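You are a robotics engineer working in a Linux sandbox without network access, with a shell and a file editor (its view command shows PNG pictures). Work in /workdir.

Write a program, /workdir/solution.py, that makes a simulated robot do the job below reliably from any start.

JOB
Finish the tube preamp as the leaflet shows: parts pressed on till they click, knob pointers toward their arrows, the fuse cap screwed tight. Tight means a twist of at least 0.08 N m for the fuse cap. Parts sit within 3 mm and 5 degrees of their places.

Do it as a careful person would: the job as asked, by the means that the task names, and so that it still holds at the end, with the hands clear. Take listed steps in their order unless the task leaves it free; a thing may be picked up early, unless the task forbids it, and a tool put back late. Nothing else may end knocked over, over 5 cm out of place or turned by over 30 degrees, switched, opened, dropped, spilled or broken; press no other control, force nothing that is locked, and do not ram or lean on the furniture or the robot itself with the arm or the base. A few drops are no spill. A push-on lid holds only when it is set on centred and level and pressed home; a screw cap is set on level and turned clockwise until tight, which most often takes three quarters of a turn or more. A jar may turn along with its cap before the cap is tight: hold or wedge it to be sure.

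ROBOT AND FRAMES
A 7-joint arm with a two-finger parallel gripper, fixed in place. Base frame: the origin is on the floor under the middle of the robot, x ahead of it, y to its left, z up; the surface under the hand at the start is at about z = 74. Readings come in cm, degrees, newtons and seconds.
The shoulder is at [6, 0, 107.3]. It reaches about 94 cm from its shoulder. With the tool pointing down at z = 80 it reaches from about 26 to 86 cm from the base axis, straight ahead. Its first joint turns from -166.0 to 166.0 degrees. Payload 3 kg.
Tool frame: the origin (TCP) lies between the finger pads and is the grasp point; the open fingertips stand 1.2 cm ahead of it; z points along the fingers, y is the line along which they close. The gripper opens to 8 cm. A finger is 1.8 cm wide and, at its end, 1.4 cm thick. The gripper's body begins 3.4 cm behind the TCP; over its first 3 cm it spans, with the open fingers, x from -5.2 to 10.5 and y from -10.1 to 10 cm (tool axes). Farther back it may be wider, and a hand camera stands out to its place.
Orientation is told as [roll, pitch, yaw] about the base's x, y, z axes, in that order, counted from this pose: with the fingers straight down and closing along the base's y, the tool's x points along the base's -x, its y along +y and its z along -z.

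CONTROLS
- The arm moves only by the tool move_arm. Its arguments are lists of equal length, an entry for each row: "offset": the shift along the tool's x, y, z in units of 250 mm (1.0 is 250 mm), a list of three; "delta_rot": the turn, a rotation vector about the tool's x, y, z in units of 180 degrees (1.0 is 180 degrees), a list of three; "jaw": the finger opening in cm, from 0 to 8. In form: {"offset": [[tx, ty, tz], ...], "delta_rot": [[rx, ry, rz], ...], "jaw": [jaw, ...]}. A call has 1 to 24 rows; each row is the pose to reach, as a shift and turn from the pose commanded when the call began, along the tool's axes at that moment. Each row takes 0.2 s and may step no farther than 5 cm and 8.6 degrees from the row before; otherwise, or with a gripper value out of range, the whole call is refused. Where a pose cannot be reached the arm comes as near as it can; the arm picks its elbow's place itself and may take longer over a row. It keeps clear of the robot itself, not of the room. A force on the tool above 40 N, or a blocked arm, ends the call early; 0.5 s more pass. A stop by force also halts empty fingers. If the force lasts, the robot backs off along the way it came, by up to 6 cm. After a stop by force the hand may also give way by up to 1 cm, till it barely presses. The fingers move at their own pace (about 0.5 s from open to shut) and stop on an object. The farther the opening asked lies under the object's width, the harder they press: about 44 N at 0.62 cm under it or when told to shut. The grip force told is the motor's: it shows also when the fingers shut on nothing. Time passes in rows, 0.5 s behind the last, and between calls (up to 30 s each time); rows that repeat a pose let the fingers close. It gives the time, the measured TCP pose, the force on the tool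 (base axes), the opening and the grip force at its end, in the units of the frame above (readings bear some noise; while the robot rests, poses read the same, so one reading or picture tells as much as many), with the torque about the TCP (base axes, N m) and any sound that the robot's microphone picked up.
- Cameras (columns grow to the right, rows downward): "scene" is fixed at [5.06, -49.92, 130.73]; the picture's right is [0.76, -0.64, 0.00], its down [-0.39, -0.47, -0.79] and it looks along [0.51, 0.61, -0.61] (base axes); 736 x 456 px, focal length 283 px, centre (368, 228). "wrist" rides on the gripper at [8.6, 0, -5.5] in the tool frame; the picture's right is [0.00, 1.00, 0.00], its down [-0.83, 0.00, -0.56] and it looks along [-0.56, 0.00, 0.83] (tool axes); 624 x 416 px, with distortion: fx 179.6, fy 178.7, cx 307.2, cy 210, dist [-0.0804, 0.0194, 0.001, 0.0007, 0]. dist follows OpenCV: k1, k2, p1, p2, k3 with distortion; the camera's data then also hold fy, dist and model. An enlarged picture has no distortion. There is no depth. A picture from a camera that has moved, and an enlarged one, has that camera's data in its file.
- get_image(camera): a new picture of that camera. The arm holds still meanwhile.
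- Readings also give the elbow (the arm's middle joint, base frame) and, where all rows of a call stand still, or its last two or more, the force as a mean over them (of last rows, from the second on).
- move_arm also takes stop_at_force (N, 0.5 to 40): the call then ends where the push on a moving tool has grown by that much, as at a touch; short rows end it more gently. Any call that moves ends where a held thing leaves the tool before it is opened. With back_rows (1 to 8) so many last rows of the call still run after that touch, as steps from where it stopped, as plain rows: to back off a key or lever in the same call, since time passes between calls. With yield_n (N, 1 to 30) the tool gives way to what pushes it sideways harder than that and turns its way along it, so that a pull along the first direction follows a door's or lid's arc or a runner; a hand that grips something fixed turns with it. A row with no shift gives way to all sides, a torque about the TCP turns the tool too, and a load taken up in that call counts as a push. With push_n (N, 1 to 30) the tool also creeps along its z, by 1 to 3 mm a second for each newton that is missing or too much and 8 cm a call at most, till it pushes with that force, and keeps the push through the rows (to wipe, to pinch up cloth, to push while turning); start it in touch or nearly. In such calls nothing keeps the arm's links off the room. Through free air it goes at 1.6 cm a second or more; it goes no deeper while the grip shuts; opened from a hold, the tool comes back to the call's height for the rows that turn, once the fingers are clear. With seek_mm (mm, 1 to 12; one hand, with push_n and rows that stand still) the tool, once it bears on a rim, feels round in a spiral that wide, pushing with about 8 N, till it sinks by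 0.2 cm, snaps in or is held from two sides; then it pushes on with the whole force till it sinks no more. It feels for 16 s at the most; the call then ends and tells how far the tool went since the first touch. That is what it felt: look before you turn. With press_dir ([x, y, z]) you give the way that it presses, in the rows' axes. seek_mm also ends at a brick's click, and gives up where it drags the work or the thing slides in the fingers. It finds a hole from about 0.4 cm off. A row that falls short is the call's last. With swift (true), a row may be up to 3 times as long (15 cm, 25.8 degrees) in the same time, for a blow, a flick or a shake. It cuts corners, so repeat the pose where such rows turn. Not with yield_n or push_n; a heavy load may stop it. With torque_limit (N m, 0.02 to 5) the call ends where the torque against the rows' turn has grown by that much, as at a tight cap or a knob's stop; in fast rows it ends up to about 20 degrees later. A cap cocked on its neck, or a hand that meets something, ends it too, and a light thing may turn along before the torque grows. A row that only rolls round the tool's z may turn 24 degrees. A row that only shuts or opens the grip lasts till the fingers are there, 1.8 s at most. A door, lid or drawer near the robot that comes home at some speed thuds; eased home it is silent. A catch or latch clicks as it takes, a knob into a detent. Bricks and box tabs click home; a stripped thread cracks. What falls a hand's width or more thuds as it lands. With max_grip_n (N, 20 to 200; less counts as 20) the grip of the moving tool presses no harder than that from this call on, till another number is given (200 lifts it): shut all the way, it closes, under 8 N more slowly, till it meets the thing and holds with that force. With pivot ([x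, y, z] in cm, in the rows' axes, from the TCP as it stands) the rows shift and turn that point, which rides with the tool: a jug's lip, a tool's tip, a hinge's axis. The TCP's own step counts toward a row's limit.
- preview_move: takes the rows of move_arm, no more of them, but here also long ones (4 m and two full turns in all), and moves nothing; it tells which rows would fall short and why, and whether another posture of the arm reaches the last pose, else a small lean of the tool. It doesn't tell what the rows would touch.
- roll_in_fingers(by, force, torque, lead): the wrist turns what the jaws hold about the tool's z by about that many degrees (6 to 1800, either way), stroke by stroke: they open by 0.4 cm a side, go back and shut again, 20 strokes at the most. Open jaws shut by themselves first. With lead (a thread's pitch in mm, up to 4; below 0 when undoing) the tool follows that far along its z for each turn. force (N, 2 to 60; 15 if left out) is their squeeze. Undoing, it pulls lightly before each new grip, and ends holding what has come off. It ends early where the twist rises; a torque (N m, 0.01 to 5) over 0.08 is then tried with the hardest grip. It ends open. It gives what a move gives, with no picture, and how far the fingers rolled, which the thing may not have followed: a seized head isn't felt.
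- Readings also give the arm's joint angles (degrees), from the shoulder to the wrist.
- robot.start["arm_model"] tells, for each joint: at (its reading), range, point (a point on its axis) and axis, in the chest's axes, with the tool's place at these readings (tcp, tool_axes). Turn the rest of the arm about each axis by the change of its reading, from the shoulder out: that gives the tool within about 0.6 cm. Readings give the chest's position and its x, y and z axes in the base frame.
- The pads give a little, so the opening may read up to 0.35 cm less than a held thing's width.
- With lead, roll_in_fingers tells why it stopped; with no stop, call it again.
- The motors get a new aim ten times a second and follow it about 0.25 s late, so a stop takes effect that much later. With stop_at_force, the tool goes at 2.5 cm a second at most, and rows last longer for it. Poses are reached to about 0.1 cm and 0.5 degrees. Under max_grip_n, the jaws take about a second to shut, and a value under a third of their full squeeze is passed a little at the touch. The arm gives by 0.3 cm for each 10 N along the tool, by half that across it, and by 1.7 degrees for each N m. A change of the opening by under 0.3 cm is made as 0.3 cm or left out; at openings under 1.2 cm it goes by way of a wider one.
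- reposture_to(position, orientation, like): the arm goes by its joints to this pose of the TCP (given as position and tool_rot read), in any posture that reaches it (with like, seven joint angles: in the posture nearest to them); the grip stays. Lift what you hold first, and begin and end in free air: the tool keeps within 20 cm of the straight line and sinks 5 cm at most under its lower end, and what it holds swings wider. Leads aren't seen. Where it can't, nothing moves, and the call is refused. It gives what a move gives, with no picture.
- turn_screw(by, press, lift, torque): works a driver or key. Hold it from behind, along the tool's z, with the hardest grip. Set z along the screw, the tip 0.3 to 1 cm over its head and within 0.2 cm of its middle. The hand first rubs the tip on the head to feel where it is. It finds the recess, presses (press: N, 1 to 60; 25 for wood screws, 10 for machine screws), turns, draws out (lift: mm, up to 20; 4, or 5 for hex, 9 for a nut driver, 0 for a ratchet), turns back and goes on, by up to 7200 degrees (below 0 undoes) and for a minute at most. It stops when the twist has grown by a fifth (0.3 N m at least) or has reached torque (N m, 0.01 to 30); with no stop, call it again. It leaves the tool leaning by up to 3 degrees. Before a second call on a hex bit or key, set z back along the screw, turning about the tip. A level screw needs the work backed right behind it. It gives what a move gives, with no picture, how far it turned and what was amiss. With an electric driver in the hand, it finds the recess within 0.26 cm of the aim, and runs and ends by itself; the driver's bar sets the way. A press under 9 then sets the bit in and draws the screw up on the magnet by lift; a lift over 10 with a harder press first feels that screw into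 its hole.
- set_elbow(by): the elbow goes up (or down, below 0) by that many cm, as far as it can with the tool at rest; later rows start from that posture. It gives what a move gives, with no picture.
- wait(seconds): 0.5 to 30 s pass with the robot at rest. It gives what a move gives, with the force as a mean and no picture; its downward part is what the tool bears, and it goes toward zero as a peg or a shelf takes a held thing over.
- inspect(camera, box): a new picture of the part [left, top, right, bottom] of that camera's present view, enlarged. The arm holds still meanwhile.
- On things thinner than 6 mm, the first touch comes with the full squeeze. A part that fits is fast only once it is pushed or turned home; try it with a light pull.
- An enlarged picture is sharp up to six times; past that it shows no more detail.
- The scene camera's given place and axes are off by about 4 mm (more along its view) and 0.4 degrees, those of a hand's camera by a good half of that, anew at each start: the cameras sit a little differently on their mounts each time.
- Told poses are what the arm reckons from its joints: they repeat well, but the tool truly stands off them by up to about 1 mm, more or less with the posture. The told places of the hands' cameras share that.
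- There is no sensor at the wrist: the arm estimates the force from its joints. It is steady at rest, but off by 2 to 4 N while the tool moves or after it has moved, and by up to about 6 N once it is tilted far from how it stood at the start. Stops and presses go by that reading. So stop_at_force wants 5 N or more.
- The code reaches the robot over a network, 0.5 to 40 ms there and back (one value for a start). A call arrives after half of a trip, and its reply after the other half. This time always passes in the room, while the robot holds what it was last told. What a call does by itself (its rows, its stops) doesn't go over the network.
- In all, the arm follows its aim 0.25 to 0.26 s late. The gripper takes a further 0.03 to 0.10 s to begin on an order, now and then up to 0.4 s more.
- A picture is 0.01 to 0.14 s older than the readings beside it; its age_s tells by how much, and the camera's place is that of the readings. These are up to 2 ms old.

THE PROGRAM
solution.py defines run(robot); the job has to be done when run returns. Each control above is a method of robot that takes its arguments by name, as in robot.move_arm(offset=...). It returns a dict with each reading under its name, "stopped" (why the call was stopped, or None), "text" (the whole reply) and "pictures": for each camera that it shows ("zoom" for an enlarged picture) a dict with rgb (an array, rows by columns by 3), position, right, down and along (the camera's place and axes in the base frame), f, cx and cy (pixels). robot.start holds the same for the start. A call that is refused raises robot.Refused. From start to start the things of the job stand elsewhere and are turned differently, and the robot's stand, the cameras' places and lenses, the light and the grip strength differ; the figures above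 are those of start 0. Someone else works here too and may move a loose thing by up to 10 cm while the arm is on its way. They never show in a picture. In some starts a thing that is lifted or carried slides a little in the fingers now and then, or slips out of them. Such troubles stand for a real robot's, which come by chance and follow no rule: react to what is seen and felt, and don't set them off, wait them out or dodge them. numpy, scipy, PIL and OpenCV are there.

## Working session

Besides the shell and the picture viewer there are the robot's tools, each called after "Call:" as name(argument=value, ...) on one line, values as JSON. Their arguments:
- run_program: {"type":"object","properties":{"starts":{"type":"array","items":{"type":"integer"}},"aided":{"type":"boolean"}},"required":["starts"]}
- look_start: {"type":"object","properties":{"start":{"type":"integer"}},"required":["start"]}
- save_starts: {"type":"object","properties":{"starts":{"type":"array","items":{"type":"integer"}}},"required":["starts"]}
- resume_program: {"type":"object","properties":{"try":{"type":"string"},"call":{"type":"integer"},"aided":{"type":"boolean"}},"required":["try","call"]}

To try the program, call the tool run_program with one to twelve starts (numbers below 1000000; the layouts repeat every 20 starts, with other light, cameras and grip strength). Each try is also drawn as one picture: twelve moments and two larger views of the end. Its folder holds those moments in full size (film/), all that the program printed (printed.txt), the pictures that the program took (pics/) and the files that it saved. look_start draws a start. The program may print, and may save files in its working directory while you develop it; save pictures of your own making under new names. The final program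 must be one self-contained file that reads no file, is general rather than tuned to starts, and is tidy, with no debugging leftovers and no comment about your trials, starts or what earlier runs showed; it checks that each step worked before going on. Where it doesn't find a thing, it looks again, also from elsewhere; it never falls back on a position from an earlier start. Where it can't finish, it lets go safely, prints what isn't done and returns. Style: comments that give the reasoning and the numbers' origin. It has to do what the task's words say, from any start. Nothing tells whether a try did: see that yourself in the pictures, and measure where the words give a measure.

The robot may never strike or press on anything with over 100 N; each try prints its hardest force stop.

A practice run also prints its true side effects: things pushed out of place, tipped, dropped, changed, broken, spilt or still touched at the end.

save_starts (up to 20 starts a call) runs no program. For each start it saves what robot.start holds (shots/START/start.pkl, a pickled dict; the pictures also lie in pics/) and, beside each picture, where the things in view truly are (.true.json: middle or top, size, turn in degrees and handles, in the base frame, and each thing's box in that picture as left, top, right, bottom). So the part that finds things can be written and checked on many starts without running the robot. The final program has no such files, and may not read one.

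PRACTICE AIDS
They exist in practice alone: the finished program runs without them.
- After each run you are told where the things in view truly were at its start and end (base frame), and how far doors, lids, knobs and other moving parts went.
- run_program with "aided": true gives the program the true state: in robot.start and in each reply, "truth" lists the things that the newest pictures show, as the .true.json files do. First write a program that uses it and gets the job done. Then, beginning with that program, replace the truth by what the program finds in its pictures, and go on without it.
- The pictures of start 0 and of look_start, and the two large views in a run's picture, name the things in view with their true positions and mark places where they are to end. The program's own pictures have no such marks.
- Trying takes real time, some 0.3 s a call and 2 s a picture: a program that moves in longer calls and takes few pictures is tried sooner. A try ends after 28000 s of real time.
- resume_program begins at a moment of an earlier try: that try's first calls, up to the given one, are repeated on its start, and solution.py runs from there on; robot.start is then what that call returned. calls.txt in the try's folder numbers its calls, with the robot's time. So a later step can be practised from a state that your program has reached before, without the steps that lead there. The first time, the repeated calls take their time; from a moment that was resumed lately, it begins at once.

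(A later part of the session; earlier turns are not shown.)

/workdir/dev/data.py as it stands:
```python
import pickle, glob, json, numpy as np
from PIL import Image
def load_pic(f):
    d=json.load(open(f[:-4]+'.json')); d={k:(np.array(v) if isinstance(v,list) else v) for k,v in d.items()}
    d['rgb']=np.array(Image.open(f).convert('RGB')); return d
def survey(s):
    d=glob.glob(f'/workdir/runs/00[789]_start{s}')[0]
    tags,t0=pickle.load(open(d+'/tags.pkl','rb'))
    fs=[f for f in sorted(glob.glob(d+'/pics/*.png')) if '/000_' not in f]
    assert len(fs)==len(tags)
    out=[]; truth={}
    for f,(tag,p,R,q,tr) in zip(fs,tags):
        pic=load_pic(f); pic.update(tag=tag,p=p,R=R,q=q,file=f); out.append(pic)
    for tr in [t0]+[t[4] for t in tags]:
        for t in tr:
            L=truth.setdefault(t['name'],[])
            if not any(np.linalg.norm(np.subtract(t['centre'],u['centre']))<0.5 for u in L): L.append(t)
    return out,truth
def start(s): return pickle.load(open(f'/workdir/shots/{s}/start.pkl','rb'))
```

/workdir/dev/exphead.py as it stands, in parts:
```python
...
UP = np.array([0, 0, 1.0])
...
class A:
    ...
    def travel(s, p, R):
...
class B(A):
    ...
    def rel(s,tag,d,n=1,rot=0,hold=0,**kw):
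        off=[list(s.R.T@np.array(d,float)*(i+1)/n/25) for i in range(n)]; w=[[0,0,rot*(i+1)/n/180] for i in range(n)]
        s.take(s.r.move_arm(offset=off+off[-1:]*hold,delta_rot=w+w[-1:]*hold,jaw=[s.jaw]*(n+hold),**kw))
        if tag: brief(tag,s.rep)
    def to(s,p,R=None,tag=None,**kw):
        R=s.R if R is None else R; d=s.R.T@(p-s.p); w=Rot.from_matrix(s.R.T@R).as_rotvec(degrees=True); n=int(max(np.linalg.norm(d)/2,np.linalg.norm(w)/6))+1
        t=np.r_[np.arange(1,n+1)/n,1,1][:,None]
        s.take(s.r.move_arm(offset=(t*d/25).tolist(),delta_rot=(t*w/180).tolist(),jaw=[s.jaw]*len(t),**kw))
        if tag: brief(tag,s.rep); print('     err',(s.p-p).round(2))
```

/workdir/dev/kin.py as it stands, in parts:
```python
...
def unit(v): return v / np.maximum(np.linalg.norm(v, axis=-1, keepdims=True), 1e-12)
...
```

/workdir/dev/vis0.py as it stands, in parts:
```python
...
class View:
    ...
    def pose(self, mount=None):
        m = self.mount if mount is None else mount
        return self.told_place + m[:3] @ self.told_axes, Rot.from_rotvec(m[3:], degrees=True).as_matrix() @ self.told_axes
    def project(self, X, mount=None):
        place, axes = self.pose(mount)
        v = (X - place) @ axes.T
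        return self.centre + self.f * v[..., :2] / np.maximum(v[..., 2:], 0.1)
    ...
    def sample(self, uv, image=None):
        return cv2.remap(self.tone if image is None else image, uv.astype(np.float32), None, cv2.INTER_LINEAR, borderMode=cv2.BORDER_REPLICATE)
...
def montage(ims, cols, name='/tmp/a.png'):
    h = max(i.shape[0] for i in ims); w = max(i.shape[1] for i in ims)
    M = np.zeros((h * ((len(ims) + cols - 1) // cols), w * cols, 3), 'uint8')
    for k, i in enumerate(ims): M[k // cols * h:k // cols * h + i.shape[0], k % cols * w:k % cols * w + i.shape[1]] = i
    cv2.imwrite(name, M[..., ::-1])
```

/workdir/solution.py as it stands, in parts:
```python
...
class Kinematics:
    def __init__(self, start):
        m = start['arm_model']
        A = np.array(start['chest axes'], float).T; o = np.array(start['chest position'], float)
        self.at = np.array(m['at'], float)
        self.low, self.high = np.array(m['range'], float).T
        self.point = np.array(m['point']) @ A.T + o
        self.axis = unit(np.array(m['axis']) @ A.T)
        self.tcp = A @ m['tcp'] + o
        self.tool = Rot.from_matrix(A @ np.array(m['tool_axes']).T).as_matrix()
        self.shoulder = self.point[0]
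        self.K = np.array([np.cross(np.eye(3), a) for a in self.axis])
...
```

View /tmp/a.png

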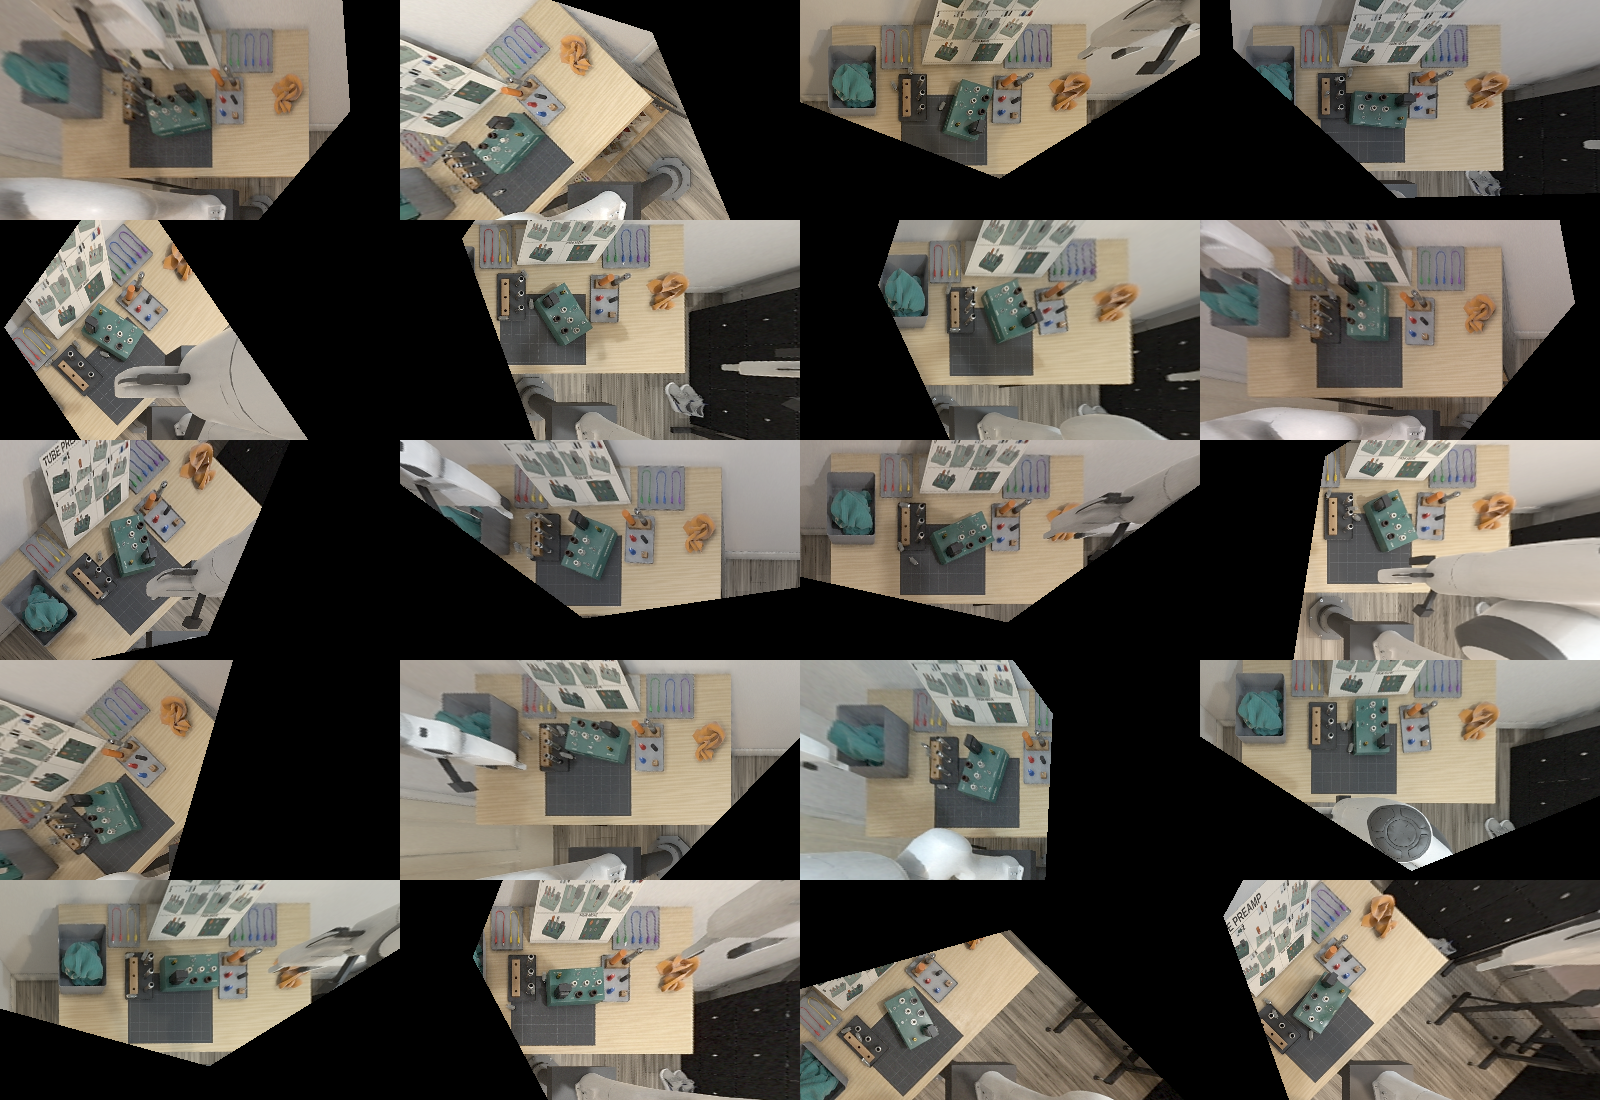

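```bash
cd /workdir; cat > /tmp/t1.py <<'E'
import sys; sys.path.insert(0,'/workdir/dev')
from data import *
exec(open('/workdir/dev/kin.py').read()); exec(open('/workdir/dev/vis0.py').read())
tubes=pickle.load(open('dev/tubes.pkl','rb')); mounts=pickle.load(open('dev/mounts.pkl','rb'))
print(tubes[0],type(mounts), list(mounts.items())[0] if isinstance(mounts,dict) else mounts[0])
ims=[]; cache={}
for s,c,a in [t[:3] for t in tubes]:
    if s not in cache: cache={s:survey(s)[0]}
    m=np.array(mounts[s][3:9]); m[2]-=.047
    V=[View(p,m) for p in cache[s] if p['tag']=='tube']
    v=min(V,key=lambda v:np.linalg.norm(v.project(c)-[312,208]))
    e=unit(v.pose()[0]-c); side=unit(np.cross(a,e))
    A,B=np.meshgrid(np.linspace(4,-4,240),np.linspace(-2,2,120),indexing='ij')
    P=c+A[...,None]*a+B[...,None]*side
    ims.append((255*(v.sample(v.project(P),v.rgb)/255)**.7).astype('uint8'))
montage(ims,15)
E
python3 /tmp/t1.py
```

```text
(0, array([66.7, 29.7, 75.9]), array([-0.2409125 , -0.85436465, -0.46045869])) <class 'list'> [ 5.47458741e+01  1.26486618e+01 -7.83146637e+01 -1.60441994e-01
  2.62235723e-01  6.22728941e-01 -1.50950789e-01 -1.50074132e-01
  1.22323060e-02]
```

View /tmp/a.png

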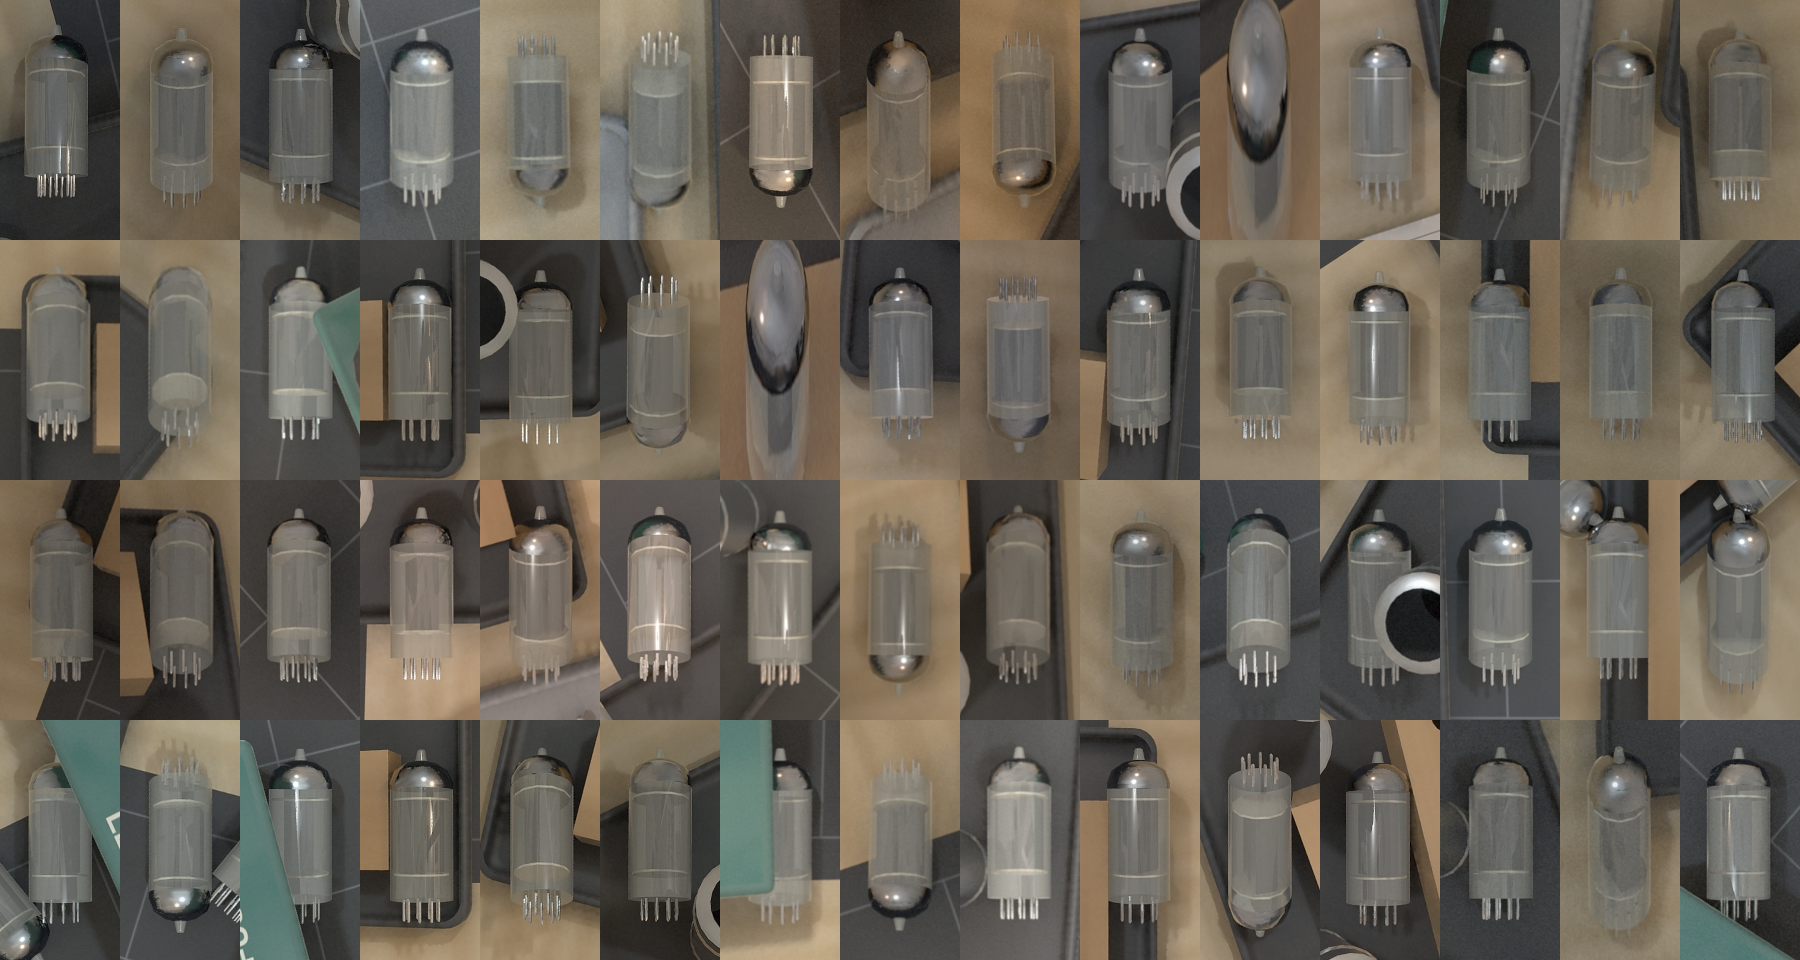

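```bash
mkdir -p /workdir/src; cd /workdir
cat > dev/build.py <<'E'
import glob, sys
src='\n\n'.join(open(f).read().rstrip('\n')+'\n' for f in sorted(glob.glob('/workdir/src/*.py')))
for extra in sys.argv[1:]: src+='\n\n'+open(extra).read()
open('/workdir/solution.py','w').write(src)
print(src.count('\n'),'lines')
E
cat > dev/lib.py <<'E'
import glob, sys, pickle, time
sys.path.insert(0,'/workdir/dev')
for _f in sorted(glob.glob('/workdir/src/*.py')): exec(compile(open(_f).read(),_f,'exec'))
import data
np.set_printoptions(precision=2,suppress=True,linewidth=160)
def draw(view, c, gain=0.7, scale=1, im=None, colour=(255,0,0)):
    if im is None: im = cv2.resize((255 * np.clip(view.tone,0,1) ** (2*gain)).astype('uint8'), None, fx=scale, fy=scale, interpolation=cv2.INTER_CUBIC)
    for (u, v), row in zip(view.project(c[:, :3]), c):
        if abs(u)+abs(v)<5000: cv2.circle(im, (int(16 * ((u + .5) * scale - .5)), int(16 * ((v + .5) * scale - .5))), 14, colour if row[6] != 2 else (0, 255, 255), -1, cv2.LINE_AA, 4)
    return im
def montage(ims, cols, name='/tmp/a.png'):
    h = max(i.shape[0] for i in ims); w = max(i.shape[1] for i in ims)
    M = np.zeros((h * ((len(ims) + cols - 1) // cols), w * cols, 3), 'uint8')
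    for k, i in enumerate(ims): M[k // cols * h:k // cols * h + i.shape[0], k % cols * w:k % cols * w + i.shape[1]] = i
    cv2.imwrite(name, M[..., ::-1])
def show(t): return (255*np.clip(t,0,1)**1.4).astype('uint8')
MOUNTS=pickle.load(open('/workdir/dev/mounts.pkl','rb'))
def mount_of(s):
    m=np.array(MOUNTS[s][3:9]); m[2]-=.047; return m
E
cat > src/10_geometry.py <<'E'
"""Finishes the tube preamp in the leaflet's order.

The wrist camera finds the chassis, the trays and the parts by fitting their outlines to its
pictures. A planner picks grips that clear everything found. Parts that lie on their side are
first stood up on the mat; each is then taken from above, measured in the fingers, set into
its socket and pressed till it clicks.

Lengths are in cm, angles in degrees, forces in N. A pose is a 4 x 4 matrix.
"""
from dataclasses import dataclass

import cv2
import numpy as np
from scipy.spatial.transform import Rotation

# ---------------------------------------------------------------------------------------------
# Geometry
# ---------------------------------------------------------------------------------------------

X, Y, Z = np.eye(3)
DOWN = np.diag([-1.0, 1.0, -1.0])  # the tool's axes at roll = pitch = yaw = 0


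def length(v):
    return np.linalg.norm(v, axis=-1)


def unit(v):
    return v / np.maximum(length(v), 1e-9)[..., None]


def wrap(angle):
    return (angle + 180) % 360 - 180


def spin(axis, angle):
    """Rotation matrices about an axis, for one angle or an array of them."""
    vectors = np.asarray(angle, float)[..., None] * axis
    matrices = Rotation.from_rotvec(vectors.reshape(-1, 3), degrees=True).as_matrix()
    return matrices.reshape(vectors.shape + (3,))


def pose(rotation=np.eye(3), place=(0, 0, 0)):
    """Poses from rotations and places, which are broadcast against each other."""
    shape = np.broadcast_shapes(np.shape(rotation)[:-2], np.shape(place)[:-1])
    out = np.tile(np.eye(4), shape + (1, 1))
    out[..., :3, :3], out[..., :3, 3] = rotation, place
    return out


def shifted(poses, by):
    return pose(poses[..., :3, :3], poses[..., :3, 3] + by)


def carry(poses, points):
    """Points (n x 3) given in the poses' frames, in the frame that the poses are given in."""
    return points @ np.swapaxes(poses[..., :3, :3], -1, -2) + poses[..., None, :3, 3]


def point_of(poses, point):
    return poses[..., :3, :3] @ np.asarray(point, float) + poses[..., :3, 3]


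def turn_between(start, end):
    """The rotation vectors, in the start's axes, that lead from one pose to others."""
    change = np.swapaxes(start[..., :3, :3], -1, -2) @ end[..., :3, :3]
    return Rotation.from_matrix(change).as_rotvec(degrees=True)


def yaw_of(frame):
    return np.degrees(np.arctan2(frame[1, 0], frame[0, 0]))


def swing(start, end):
    """The shortest rotation that takes one unit vector to another."""
    axis = np.cross(start, end)
    if length(axis) < 1e-6:
        axis = np.cross(start, X if abs(start[0]) < 0.9 else Y)
    return spin(unit(axis), np.degrees(np.arccos(np.clip(start @ end, -1, 1))))


def grid(*axes):
    """Every combination of the given values, one to a row."""
    return np.stack(np.meshgrid(*axes, indexing="ij"), -1).reshape(-1, len(axes)).astype(float)


@dataclass
class Solid:
    """A box, or the cylinder along z that fits into it, about the origin of its frame."""
    frame: np.ndarray
    half: np.ndarray
    is_round: bool = False

    def at(self, frame):
        return Solid(frame @ self.frame, self.half, self.is_round)

    def distance(self, points):
        """The signed distance of points from the surface."""
        local = np.abs((points - self.frame[:3, 3]) @ self.frame[:3, :3])
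        x, y, z = np.moveaxis(local, -1, 0)
        if self.is_round:
            over = [np.hypot(x, y) - self.half[0], z - self.half[2]]
        else:
            over = [x - self.half[0], y - self.half[1], z - self.half[2]]
        outside = np.sqrt(sum(np.maximum(d, 0) ** 2 for d in over))
        return outside + np.minimum(np.maximum.reduce(over), 0)

    def skin(self, spacing):
        """Points on the surface, about `spacing` apart."""
        counts = np.ceil(2 * self.half / spacing).astype(int) + 1
        cube = grid(*[np.linspace(-1, 1, n) for n in counts])
        cube = cube[np.abs(cube).max(1) == 1]
        if self.is_round:
            cube[:, :2] = unit(cube[:, :2]) * np.abs(cube[:, :2]).max(1, keepdims=True)
        return carry(self.frame, cube * self.half)

    def hides(self, points, eye):
        """Whether the lines of sight from the points to the eye pass through this solid.

        The first 0.1 of each line is left out, so that an edge is not hidden by its own body.
        """
        start = (points - self.frame[:3, 3]) @ self.frame[:3, :3]
        way = (eye - points) @ self.frame[:3, :3] + 1e-9
        cuts = np.array([-self.half - start, self.half - start]) / way
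        enter = np.maximum(cuts.min(0).max(1), 0.1 / length(way))
        leave = np.minimum(cuts.max(0).min(1), 1)
        if not self.is_round:
            return enter < leave
        nearest = -(start[:, :2] * way[:, :2]).sum(1) / (way[:, :2] ** 2).sum(1)
        nearest = start + np.clip(nearest, enter, leave)[:, None] * way
        return (enter < leave) & (length(nearest[:, :2]) < self.half[0])


def box(x, y, z):
    """The box between the given bounds."""
    low, high = np.array([x, y, z], float).T
    return Solid(pose(place=(low + high) / 2), (high - low) / 2)


def post(x, y, radius, z):
    """An upright cylinder between the bounds z."""
    half = np.array([radius, radius, (z[1] - z[0]) / 2])
    return Solid(pose(place=(x, y, (z[0] + z[1]) / 2)), half, True)


def clearance(solids, points, enough):
    """The least distance from the solids of each group of points (the last axis but one).

    Distances are followed only up to `enough`, which lets far groups be skipped.
    """
    groups = points.reshape((-1,) + points.shape[-2:])
    middles = groups.mean(1)
    radii = length(groups - middles[:, None]).max(1)
    least = np.full(len(groups), float(enough))
    for solid in solids:
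        near = solid.distance(middles) - radii < least
        if near.any():
            least[near] = np.minimum(least[near], solid.distance(groups[near]).min(1))
    return least.reshape(points.shape[:-2])
E
cat > src/20_vision.py <<'E'
# ---------------------------------------------------------------------------------------------
# Fitting outlines to pictures
# ---------------------------------------------------------------------------------------------

# An outline is an array with a row for each point: place (3), tangent (3), style, weight.
# The style says what a picture shows there: any step in colour, a step that is lighter on the
# left or on the right of the tangent, or a thin light line.
STEP, LIGHT_LEFT, LIGHT_RIGHT, STROKE = 0, 1, -1, 2

FAINT = 0.025  # a step in tone that counts half: about three times the cameras' grain

# How far the wrist camera may sit off its told place (cm) and axes (degrees), by the manual.
MOUNT_SPREAD = np.array([0.12, 0.12, 0.3, 0.15, 0.15, 0.15])


def ring(x, y, z, radius, style=STEP, count=24):
    out = spin(Z, np.arange(count) * 360 / count)[:, :, 0]
    return np.c_[[x, y, z] + radius * out, np.cross(Z, out), np.full(count, style), np.ones(count)]


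def line(start, end, style=STEP, count=12):
    way = np.subtract(end, start, dtype=float)
    points = start + (np.arange(count)[:, None] + 0.5) / count * way
    return np.c_[points, np.tile(unit(way), (count, 1)), np.full(count, style), np.ones(count)]


def rectangle(x, y, z, style=STEP, inset=0.0):
    """A level rectangle, run anticlockwise, without the `inset` next to each corner."""
    corners = np.array([[x[0], y[0], z], [x[1], y[0], z], [x[1], y[1], z], [x[0], y[1], z]])
    return np.vstack([line(a + inset * unit(b - a), b - inset * unit(b - a), style, 16)
                      for a, b in zip(corners, np.roll(corners, -1, 0))])


class View:
    """A picture without distortion, and where it was taken from.

    `mount` corrects the camera's told place and axes; all wrist views share one such array.
    `hand` holds the solids of the robot's own hand, which hide what lies behind them.
    """

    def __init__(self, picture, mount, hand=()):
        # The square root evens out the grain between dark and light places.
        tone = np.sqrt(picture["rgb"].astype(np.float32) / 255)
        self.tone = cv2.GaussianBlur(tone, (0, 0), 0.9)
        self.told_eye = np.array(picture["position"], float)
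        self.told_axes = Rotation.from_matrix(
            [picture["right"], picture["down"], picture["along"]]).as_matrix()
        self.focal = picture["f"]
        self.centre = np.array([picture["cx"], picture["cy"]]) - 0.5  # told from pixel corners
        self.mount, self.hand = mount, list(hand)

    @property
    def eye(self):
        return self.told_eye + self.mount[:3] @ self.told_axes

    @property
    def axes(self):
        return Rotation.from_rotvec(self.mount[3:], degrees=True).as_matrix() @ self.told_axes

    def project(self, points):
        seen = (points - self.eye) @ self.axes.T
        return self.centre + self.focal * seen[..., :2] / np.maximum(seen[..., 2:], 0.1)

    def contains(self, pixels):
        height, width = self.tone.shape[:2]
        return ((pixels > 2) & (pixels < (width - 3, height - 3))).all(-1)

    def shows(self, points, solids=()):
        """Whether the points are in the picture, and hidden neither by solids nor the hand."""
        shown, eye = self.contains(self.project(points)), self.eye
        for solid in [*solids, *self.hand]:
            shown &= ~solid.hides(points, eye)
        return shown

    def sample(self, pixels, image=None):
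        """The tone, or another image of the same size, at any array of pixel places."""
        image = self.tone if image is None else image
        flat = pixels.reshape(-1, 2).astype(np.float32)
        rows = np.resize(flat, (len(flat) // 1024 + 1, 1024, 2))  # remap wants a modest 2-D map
        values = cv2.remap(image, rows, None, cv2.INTER_LINEAR, borderMode=cv2.BORDER_REPLICATE)
        return values.reshape(rows.size // 2, -1)[:len(flat)].reshape(pixels.shape[:-1] + (-1,))

    def edges_near(self, outline, reach):
        """Looks across the outline for the nearest clear edge, within about `reach` cm.

        Returns the normals in the picture, how far along them the edges lie, how well each
        counts (0 to 1), and the reach in pixels.
        """
        points, style = outline[:, :3], outline[:, 6:7]
        pixels = self.project(points)
        tangent = unit(self.project(points + 0.01 * outline[:, 3:6]) - pixels)
        normal = tangent[:, ::-1] * (1, -1)
        width = max(reach * self.focal / np.median(length(points - self.eye)), 0.9)
        steps = np.arange(-int(2.5 * width) - 3, int(2.5 * width) + 4.0)
        across = pixels[:, None] + steps[:, None] * normal[:, None]
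        strip = sum(self.sample(across + k * tangent[:, None]) for k in (-1.5, 0, 1.5)) / 3
        rise = strip[:, 3:-1] - strip[:, 1:-3]
        ridge = (2 * strip[:, 2:-2] - strip[:, 4:] - strip[:, :-4]).mean(2)
        signed = np.maximum(np.where(style == STROKE, ridge, style * rise.mean(2)), 0)
        strength = np.where(style == STEP, np.sqrt((rise ** 2).mean(2)), signed)
        before, here, after = strength[:, :-2], strength[:, 1:-1], strength[:, 2:]
        bend = np.minimum(before - 2 * here + after, -1e-9)
        offset = steps[3:-3] + np.clip((before - after) / (2 * bend), -0.5, 0.5)
        worth = ((here >= before) & (here > after)) * here ** 2 / (here ** 2 + FAINT ** 2)
        worth = worth * np.exp(-(offset / width) ** 2 / 2)
        best = np.arange(len(worth)), worth.argmax(1)
        return normal, offset[best], worth[best], width


def visible_outline(shape, frame, view, solids):
    """The outline of a shape at a pose, as far as the view can show it."""
    rows = shape.outline(point_of(np.linalg.inv(frame), view.eye))
    rows = np.c_[carry(frame, rows[:, :3]), rows[:, 3:6] @ frame[:3, :3].T, rows[:, 6:]]
    return rows[view.shows(rows[:, :3], solids)]


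def fit(shape, frame, views, spread, reaches, solids=(), about=None, calibrate=False):
    """Moves a shape till its outline lies on the views' edges (Gauss-Newton with a prior).

    `spread` is how far it may be off in shift and turn, along and about the axes of the pose
    `about` (the base's axes at the shape's middle, if left out). There is a round for each of
    the shrinking `reaches`. With `calibrate`, the camera's mount is corrected as well.
    Returns the pose, and the share of the outline that met an edge in the last round.
    """
    about = pose(place=point_of(frame, shape.middle)) if about is None else about
    pivot, axes = about[:3, 3], about[:3, :3]
    stiffness = np.r_[spread, MOUNT_SPREAD * calibrate + 1e-6] ** -2.0
    moved, first_mount = np.zeros(6), views[0].mount.copy()
    for reach in reaches:
        matrix = np.diag(stiffness)
        pull = -stiffness * np.r_[moved, views[0].mount - first_mount]
        met = total = 0.0
        for view in views:
            rows = visible_outline(shape, frame, view, solids)
            if len(rows) == 0:
                continue
            normal, offset, worth, width = view.edges_near(rows, reach)
            seen = (rows[:, :3] - view.eye) @ view.axes.T
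            # The pixels that each point moves along its normal for a cm, in the camera's axes.
            slope = np.c_[normal, -(normal * seen[:, :2]).sum(1) / seen[:, 2]]
            slope *= view.focal / seen[:, 2:]
            shift = slope @ view.axes
            turn = np.radians(np.cross(rows[:, :3] - pivot, shift))
            jacobian = np.c_[shift @ axes, turn @ axes, -slope, np.radians(np.cross(seen, slope))]
            weighted = jacobian.T * worth * rows[:, 7] / width ** 2
            matrix += weighted @ jacobian
            pull += weighted @ offset
            met, total = met + worth @ rows[:, 7], total + rows[:, 7].sum()
        step = np.linalg.solve(matrix, pull)
        moved += step[:6]
        rotation = Rotation.from_rotvec(axes @ step[3:6], degrees=True).as_matrix()
        frame = pose(rotation, pivot + axes @ step[:3] - rotation @ pivot) @ frame
        pivot = pivot + axes @ step[:3]
        if calibrate:
            views[0].mount += step[6:]
    # A shape of which next to nothing shows has not been found.
    return frame, met / max(total, 25)


def plan_view(views, points):
    """The mean tone that the views show at points, and whether any of them shows each."""
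    total, count = 0.0, 0.0
    for view in views:
        shown = view.shows(points)[:, None]
        total, count = total + shown * view.sample(view.project(points)), count + shown
    return total / np.maximum(count, 1), count[:, 0] > 0
E
cat > /tmp/t1.py <<'E'
exec(open('/workdir/dev/lib.py').read())
acc={}
for s in range(20):
    pics,T=data.survey(s); m=mount_of(s); V=[View(p,m) for p in pics if p['tag']=='over']
    for name,z,(nx,ny),step in [('tube tray',75.3,(16,12),.08),('fittings tray',75.3,(16,12),.08),('preamp chassis',78.8,(16,12),.08)]:
        t=T[name][0]; F=pose(spin(Z,t['yaw']+(0 if 'chassis' in name else 90)),[*t['centre'][:2],z])
        xs,ys=np.arange(-nx,nx,step),np.arange(ny,-ny,-step); G=grid(ys,xs,[0])[:,[1,0,2]]
        im,ok=plan_view(V,carry(F,G)); acc.setdefault(name,[]).append(im.reshape(len(ys),len(xs),3))
ims=[]
for k,v in acc.items():
    M=np.median(v,0); ims.append(cv2.resize(show(M),None,fx=1.5,fy=1.5))
    def at(x,y): return M[int((12-y)/.08),int((x+16)/.08)]
    print(k,[at(*p) for p in [(-4,0),(-4,3.5),(7.5,0),(14,0),(0,-10),(9.5,4),(-14,0)]])
montage(ims,3)
E
python3 /tmp/t1.py
```

```text
tube tray [array([0.33, 0.31, 0.31]), array([0.67, 0.57, 0.47]), array([0.37, 0.36, 0.33]), array([0.62, 0.58, 0.51]), array([0.38, 0.38, 0.37]), array([0.54, 0.48, 0.42]), array([0.39, 0.39, 0.38])]
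fittings tray [array([0.69, 0.69, 0.69]), array([0.67, 0.68, 0.68]), array([0.7 , 0.59, 0.47]), array([0.71, 0.64, 0.55]), array([0.8 , 0.74, 0.63]), array([0.66, 0.49, 0.33]), array([0.78, 0.72, 0.62])]
preamp chassis [array([0.49, 0.47, 0.46]), array([0.46, 0.55, 0.53]), array([0.43, 0.51, 0.5 ]), array([0.44, 0.43, 0.41]), array([0.35, 0.36, 0.36]), array([0.38, 0.37, 0.36]), array([0.36, 0.38, 0.36])]
```

View /tmp/a.png

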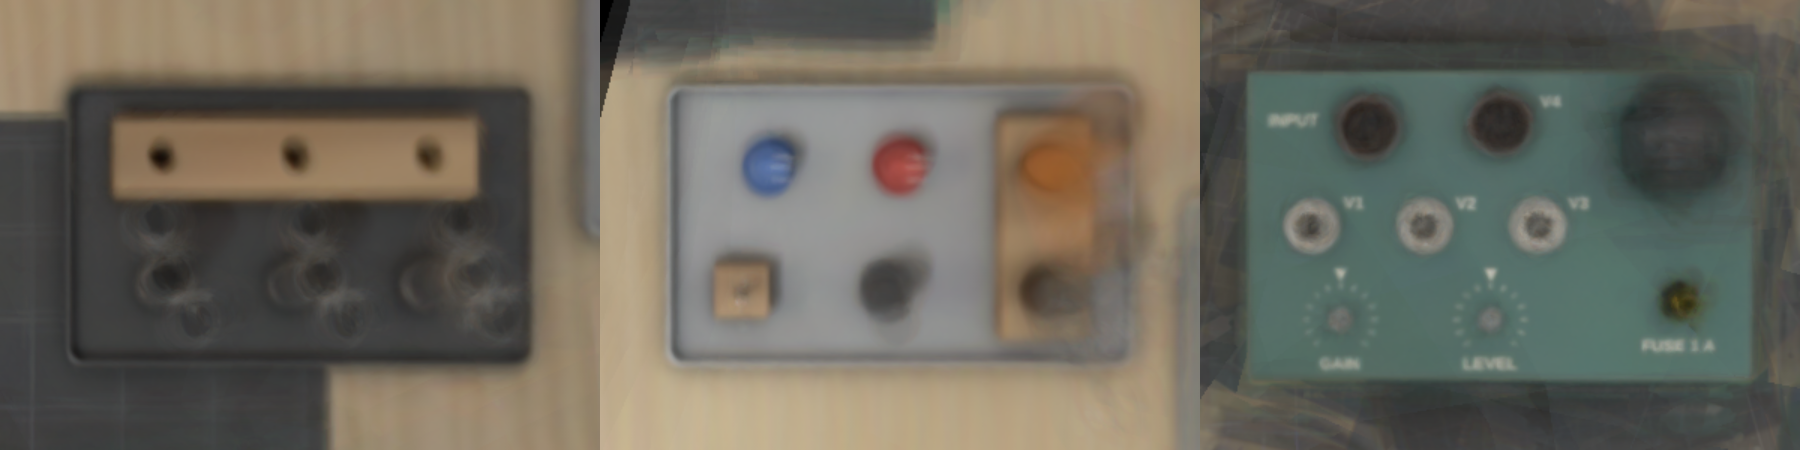

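```bash
cd /workdir; cat dev/exphead.py - > solution.py <<'E'
def run(robot):
    np.set_printoptions(precision=2,suppress=True)
    a=B(robot); a.mount=np.zeros(6); a.jaw=0; T=robot.start['truth']
    get=lambda n:[t for t in T if t['name']==n][0]
    tt=np.array([64.0,33.0,0]); ft=np.array([64.2,-16.2,0]); Rf=spin(UP,-2); ch=np.array([55.68,9.71,0]); Rc=spin(UP,-95.2)
    pts=[('mat',[40,20,0],76),('table',[40,-15,0],76),('tt floor',tt+[-4,-.8,0],77),('tt rim near',tt+[-12.4,0,0],77),('tt rim side',tt+[0,8.2,0],77),('rack',tt+[-4,3.5,0],77.5),
         ('ft rim',ft+Rf@[-12.4,0,0],77),('ft floor',ft+Rf@[-4,0,0],77),('ft rack',ft+Rf@[5.6,0,0],77.5),('deck',ch+Rc@[4.5,-5,0],80.5),('power',ch+Rc@[9.6,4.3,0],85),('shaft',ch+Rc@[-8.5,-5,0],82),('holder',ch+Rc@[9.5,-4,0],82),('cable rim',[80.2,40,0],77)]
    a.travel(np.r_[a.p[:2],100],a.R)
    for name,P,z in pts:
        R=DOWN if name!='cable rim' else spin(UP,28)@spin([0,1,0],-8)@spin(UP,-28)@DOWN
        if name=='tt floor': R=spin(UP,90)@DOWN
        a.travel(np.r_[P[:2],96],R); a.to(np.r_[P[:2],z+1.2],R)
        a.rel(None,[0,0,-3.5],20,stop_at_force=9); print(name,a.p-[0,0,1.2],a.rep['force'],bool(a.rep['stopped']))
        a.to(np.r_[a.p[:2],96],R)
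    r=robot.preview_move(offset=[[0,0,.1],[-1.5,0,.3]],delta_rot=[[0,0,0]]*2,jaw=[0,0]); print(r)
    r=robot.preview_move(offset=[[0,0,.1]],delta_rot=[[0,0,0]],jaw=[0]); print(r)
    r=robot.preview_move(offset=[[0,0,0]]*3,delta_rot=[[0,0,-.3],[0,0,-.6],[0,0,-.9]],jaw=[0]*3); print(r)
    r=robot.inspect(camera='wrist',box=[0,0,624,416]); p=r['pictures']['zoom']; print({k:(v if k!='rgb' else v.shape) for k,v in p.items()})
    r=robot.inspect(camera='wrist',box=[200,100,300,300]); p=r['pictures']['zoom']; print({k:(v if k!='rgb' else v.shape) for k,v in p.items()})
E
```

```text
(no output)
```

Call:
run_program(starts=[3], aided=true)

```text
start 3: the program crashed; ended at 140 s after 54 calls; force stops 0; side effects: none; picture: runs/017_start3/film.png
truly, at the start (base frame, cm): preamp chassis middle [55.7, 9.7, 78.9], turned -95.0 degrees; small tube middle [72.5, 29.0, 75.5], turned 170.0 degrees; small tube middle [63.5, 36.5, 77.8], turned -90.0 degrees; small tube middle [76.4, 23.2, 75.1], turned -101.0 degrees; tube shield middle [56.5, 29.8, 77.2], turned -90.0 degrees; tube shield middle [63.5, 29.8, 77.2], turned -90.0 degrees; tube shield middle [70.3, 29.8, 77.2], turned -89.0 degrees; large tube middle [71.6, -19.9, 78.9], turned -92.0 degrees; plug-in transformer middle [71.8, -13.3, 77.9], turned -92.0 degrees; gain knob middle [64.3, -13.1, 75.5], turned -92.0 degrees; level knob middle [57.3, -12.9, 75.5], turned -92.0 degrees; fuse cap middle [63.1, -19.6, 76.1], turned -92.0 degrees; fittings tray middle [64.2, -16.2, 74.9], turned -92.0 degrees
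truly, at the end (base frame, cm): preamp chassis middle [55.7, 9.7, 78.9], turned -95.0 degrees; fuse middle [55.7, -19.4, 76.1], turned -91.0 degrees; small tube middle [72.6, 29.0, 75.6], turned 170.0 degrees; small tube middle [63.6, 36.6, 77.8], turned -90.0 degrees; small tube middle [76.4, 23.2, 75.1], turned -101.0 degrees; tube shield middle [56.6, 29.9, 77.2], turned -90.0 degrees; tube shield middle [63.6, 29.9, 77.2], turned -90.0 degrees; tube shield middle [70.4, 29.9, 77.2], turned -89.0 degrees; large tube middle [71.9, -20.0, 78.9], turned -92.0 degrees; plug-in transformer middle [72.0, -13.2, 77.9], turned -91.0 degrees; gain knob middle [64.4, -13.0, 75.5], turned -92.0 degrees; level knob middle [57.4, -12.8, 75.5], turned -92.0 degrees; fuse cap middle [63.2, -19.6, 76.1], turned -92.0 degrees; fittings tray middle [64.3, -16.3, 74.9], turned -92.0 degrees; preamp leaflet middle [90.4, 8.5, 87.3], turned -88.0 degrees; tube tray middle [64.1, 33.1, 74.9], turned -90.0 degrees
mat [39.93 20.02 74.05] [-2.9, 0.7, 0.7] True
table [ 40.   -15.02  74.04] [-0.8, 0.6, 3.3] True
tt floor [60.08 32.25 75.39] [-1.6, 2.2, 2.1] True
tt rim near [51.52 33.02 75.14] [-1.8, -0.5, 2.8] True
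tt rim side [64.06 41.2  75.89] [-1.4, -0.2, 2.3] True
rack [60.08 36.56 75.94] [-1.2, -0.6, 1.1] True
ft rim [ 51.9  -15.71  75.16] [-0.3, 0.5, 2.1] True
ft floor [ 60.18 -16.16  74.55] [-1.0, -0.9, 1.5] True
ft rack [ 70.1  -16.49  78.39] [-2.6, 1.6, 3.8] True
deck [50.37  5.64 78.83] [-0.2, -0.3, 2.6] True
power [59.08 -0.26 83.86] [-1.1, -1.5, 2.1] True
shaft [51.46 18.67 80.25] [-2.8, 0.2, 1.9] True
holder [50.86  0.6  80.62] [-2.7, 0.8, 2.9] True
Traceback (most recent call last):
  File "solution.py", line 257, in run
    a.travel(np.r_[P[:2],96],R); a.to(np.r_[P[:2],z+1.2],R)
                                 ~~~~^^^^^^^^^^^^^^^^^^^^^^
  File "solution.py", line 244, in to
    s.take(s.r.move_arm(offset=(t*d/25).tolist(),delta_rot=(t*w/180).tolist(),jaw=[s.jaw]*len(t),**kw))
           ~~~~~~~~~~~~^^^^^^^^^^^^^^^^^^^^^^^^^^^^^^^^^^^^^^^^^^^^^^^^^^^^^^^^^^^^^^^^^^^^^^^^^^^^^^^
Refused: offset must be a list of 1 to 24 entries
```

```bash
cd /workdir; cat runs/017_start3/printed.txt | cut -c1-700
```

```text
mat [39.93 20.02 74.05] [-2.9, 0.7, 0.7] True
table [ 40.   -15.02  74.04] [-0.8, 0.6, 3.3] True
tt floor [60.08 32.25 75.39] [-1.6, 2.2, 2.1] True
tt rim near [51.52 33.02 75.14] [-1.8, -0.5, 2.8] True
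tt rim side [64.06 41.2  75.89] [-1.4, -0.2, 2.3] True
rack [60.08 36.56 75.94] [-1.2, -0.6, 1.1] True
ft rim [ 51.9  -15.71  75.16] [-0.3, 0.5, 2.1] True
ft floor [ 60.18 -16.16  74.55] [-1.0, -0.9, 1.5] True
ft rack [ 70.1  -16.49  78.39] [-2.6, 1.6, 3.8] True
deck [50.37  5.64 78.83] [-0.2, -0.3, 2.6] True
power [59.08 -0.26 83.86] [-1.1, -1.5, 2.1] True
shaft [51.46 18.67 80.25] [-2.8, 0.2, 1.9] True
holder [50.86  0.6  80.62] [-2.7, 0.8, 2.9] True
Traceback (most recent call last):
  File "solution.py", line 257, in run
    a.travel(np.r_[P[:2],96],R); a.to(np.r_[P[:2],z+1.2],R)
                                 ~~~~^^^^^^^^^^^^^^^^^^^^^^
  File "solution.py", line 244, in to
    s.take(s.r.move_arm(offset=(t*d/25).tolist(),delta_rot=(t*w/180).tolist(),jaw=[s.jaw]*len(t),**kw))
           ~~~~~~~~~~~~^^^^^^^^^^^^^^^^^^^^^^^^^^^^^^^^^^^^^^^^^^^^^^^^^^^^^^^^^^^^^^^^^^^^^^^^^^^^^^^
Refused: offset must be a list of 1 to 24 entries
```

```bash
cd /workdir
cat > /tmp/t1.py <<'E'
exec(open('/workdir/dev/lib.py').read())
ims=[]
for s in range(20):
    pics,T=data.survey(s); c=T['preamp chassis'][0]; t=T['tube tray'][0]
    sh=np.array([6,0,0]); F=pose(spin(Z,c['yaw']),[*c['centre'][:2],0])
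    r=lambda p: round(float(length((point_of(F,[*p,0])-sh)[:2])),1)
    print(s,c['centre'],c['yaw'],t['centre'],t['yaw'],'leaflet',T.get('preamp leaflet',[{}])[0].get('centre'),T.get('preamp leaflet',[{}])[0].get('size'),'r fuse',r((9.5,-4)),'max',max(r(p) for p in [(-10,0),(2,0),(-7,5.3),(0,5.3),(-8.5,-5),(-.5,-5)]))
for s in (3,):
    pics,T=data.survey(s); m=mount_of(s); V=[View(p,m) for p in pics if p['tag']=='over']
    xs,ys=np.arange(110,20,-.1),np.arange(85,-65,-.1); G=grid(xs,ys,[74])
    im,ok=plan_view(V,G); im=show(im.reshape(len(xs),len(ys),3)).copy()
    for x in range(30,110,10): cv2.line(im,(0,(110-x)*10),(1500,(110-x)*10),(255,0,0),1); cv2.putText(im,str(x),(0,(110-x)*10),0,.5,(255,255,0))
    for y in range(-60,85,10): cv2.line(im,((85-y)*10,0),((85-y)*10,900),(255,0,0),1); cv2.putText(im,str(y),((85-y)*10,890),0,.5,(255,255,0))
    ims.append(im)
montage(ims,1)
E
python3 /tmp/t1.py
```

```text
0 [54.7, 12.7, 78.9] -78.0 [64.0, 38.0, 74.9] -90.0 leaflet [91.5, 13.6, 87.3] [42.0, 19.3, 26.5] r fuse 46.8 max 56.3
1 [38.4, 48.2, 78.9] -43.0 [25.4, 72.1, 74.9] -45.0 leaflet [62.4, 75.3, 87.3] [42.0, 19.3, 26.5] r fuse 53.3 max 64.7
2 [55.7, 15.6, 78.9] 162.0 [64.0, 43.0, 74.9] -90.0 leaflet [91.6, 17.1, 87.3] [42.0, 19.3, 26.5] r fuse 47.5 max 61.9
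3 [55.7, 9.7, 78.9] -95.0 [64.0, 33.0, 74.9] -90.0 leaflet [90.4, 8.5, 87.3] [42.0, 19.3, 26.5] r fuse 44.9 max 57.9
4 [55.0, 43.3, 78.9] 58.0 [36.1, 61.5, 74.9] -45.0 leaflet [74.6, 64.2, 87.3] [42.0, 19.3, 26.5] r fuse 75.6 max 67.3
5 [63.8, 17.4, 78.9] 32.0 [74.0, 43.0, 74.9] -90.0 leaflet [101.5, 19.3, 87.3] [42.0, 19.3, 26.5] r fuse 70.6 max 62.3
6 [66.0, -5.2, 78.9] -160.0 [69.0, 18.0, 74.9] -90.0 leaflet [97.4, -5.9, 87.3] [42.0, 19.3, 26.5] r fuse 49.9 max 69.4
7 [66.3, 17.9, 78.9] -1.0 [64.0, 43.0, 74.9] -90.0 leaflet [92.3, 18.7, 87.3] [42.0, 19.3, 26.5] r fuse 71.1 max 64.8
8 [59.2, 34.6, 78.9] -165.0 [43.1, 54.5, 74.9] -45.0 leaflet [80.0, 57.6, 87.3] [42.0, 19.3, 26.5] r fuse 56.1 max 73.1
9 [56.8, 7.3, 78.9] -21.0 [64.0, 33.0, 74.9] -90.0 leaflet [91.3, 9.5, 87.3] [42.0, 19.3, 26.5] r fuse 58.2 max 54.1
10 [61.6, 17.8, 78.9] 114.0 [69.0, 43.0, 74.9] -90.0 leaflet [96.7, 18.0, 87.3] [42.0, 19.3, 26.5] r fuse 62.1 max 64.8
11 [70.4, 2.4, 78.9] 23.0 [74.0, 28.0, 74.9] -90.0 leaflet [103.4, 3.3, 87.3] [42.0, 19.3, 26.5] r fuse 74.7 max 66.3
12 [33.9, 48.3, 78.9] 26.0 [25.4, 72.1, 74.9] -45.0 leaflet [61.9, 74.8, 87.3] [42.0, 19.3, 26.5] r fuse 62.0 max 58.9
13 [71.0, 2.8, 78.9] -102.0 [69.0, 28.0, 74.9] -90.0 leaflet [97.6, 4.1, 87.3] [42.0, 19.3, 26.5] r fuse 59.4 max 72.1
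14 [56.2, 9.8, 78.9] -17.0 [64.0, 33.0, 74.9] -90.0 leaflet [92.4, 8.9, 87.3] [42.0, 19.3, 26.5] r fuse 58.2 max 53.8
15 [77.3, 13.7, 78.9] -178.0 [79.0, 38.0, 74.9] -90.0 leaflet [105.1, 14.5, 87.3] [42.0, 19.3, 26.5] r fuse 64.1 max 82.5
16 [64.2, 3.4, 78.9] 92.0 [64.0, 28.0, 74.9] -90.0 leaflet [93.3, 2.5, 87.3] [42.0, 19.3, 26.5] r fuse 63.2 max 63.7
17 [57.9, 11.5, 78.9] 93.0 [64.0, 38.0, 74.9] -90.0 leaflet [93.0, 13.0, 87.3] [42.0, 19.3, 26.5] r fuse 59.3 max 58.0
18 [41.0, 44.4, 78.9] -151.0 [29.0, 68.6, 74.9] -45.0 leaflet [66.2, 70.2, 87.3] [42.0, 19.3, 26.5] r fuse 49.9 max 66.3
19 [49.3, 38.4, 78.9] -36.0 [36.1, 61.5, 74.9] -45.0 leaflet [74.5, 64.0, 87.3] [42.0, 19.3, 26.5] r fuse 56.9 max 63.1
```

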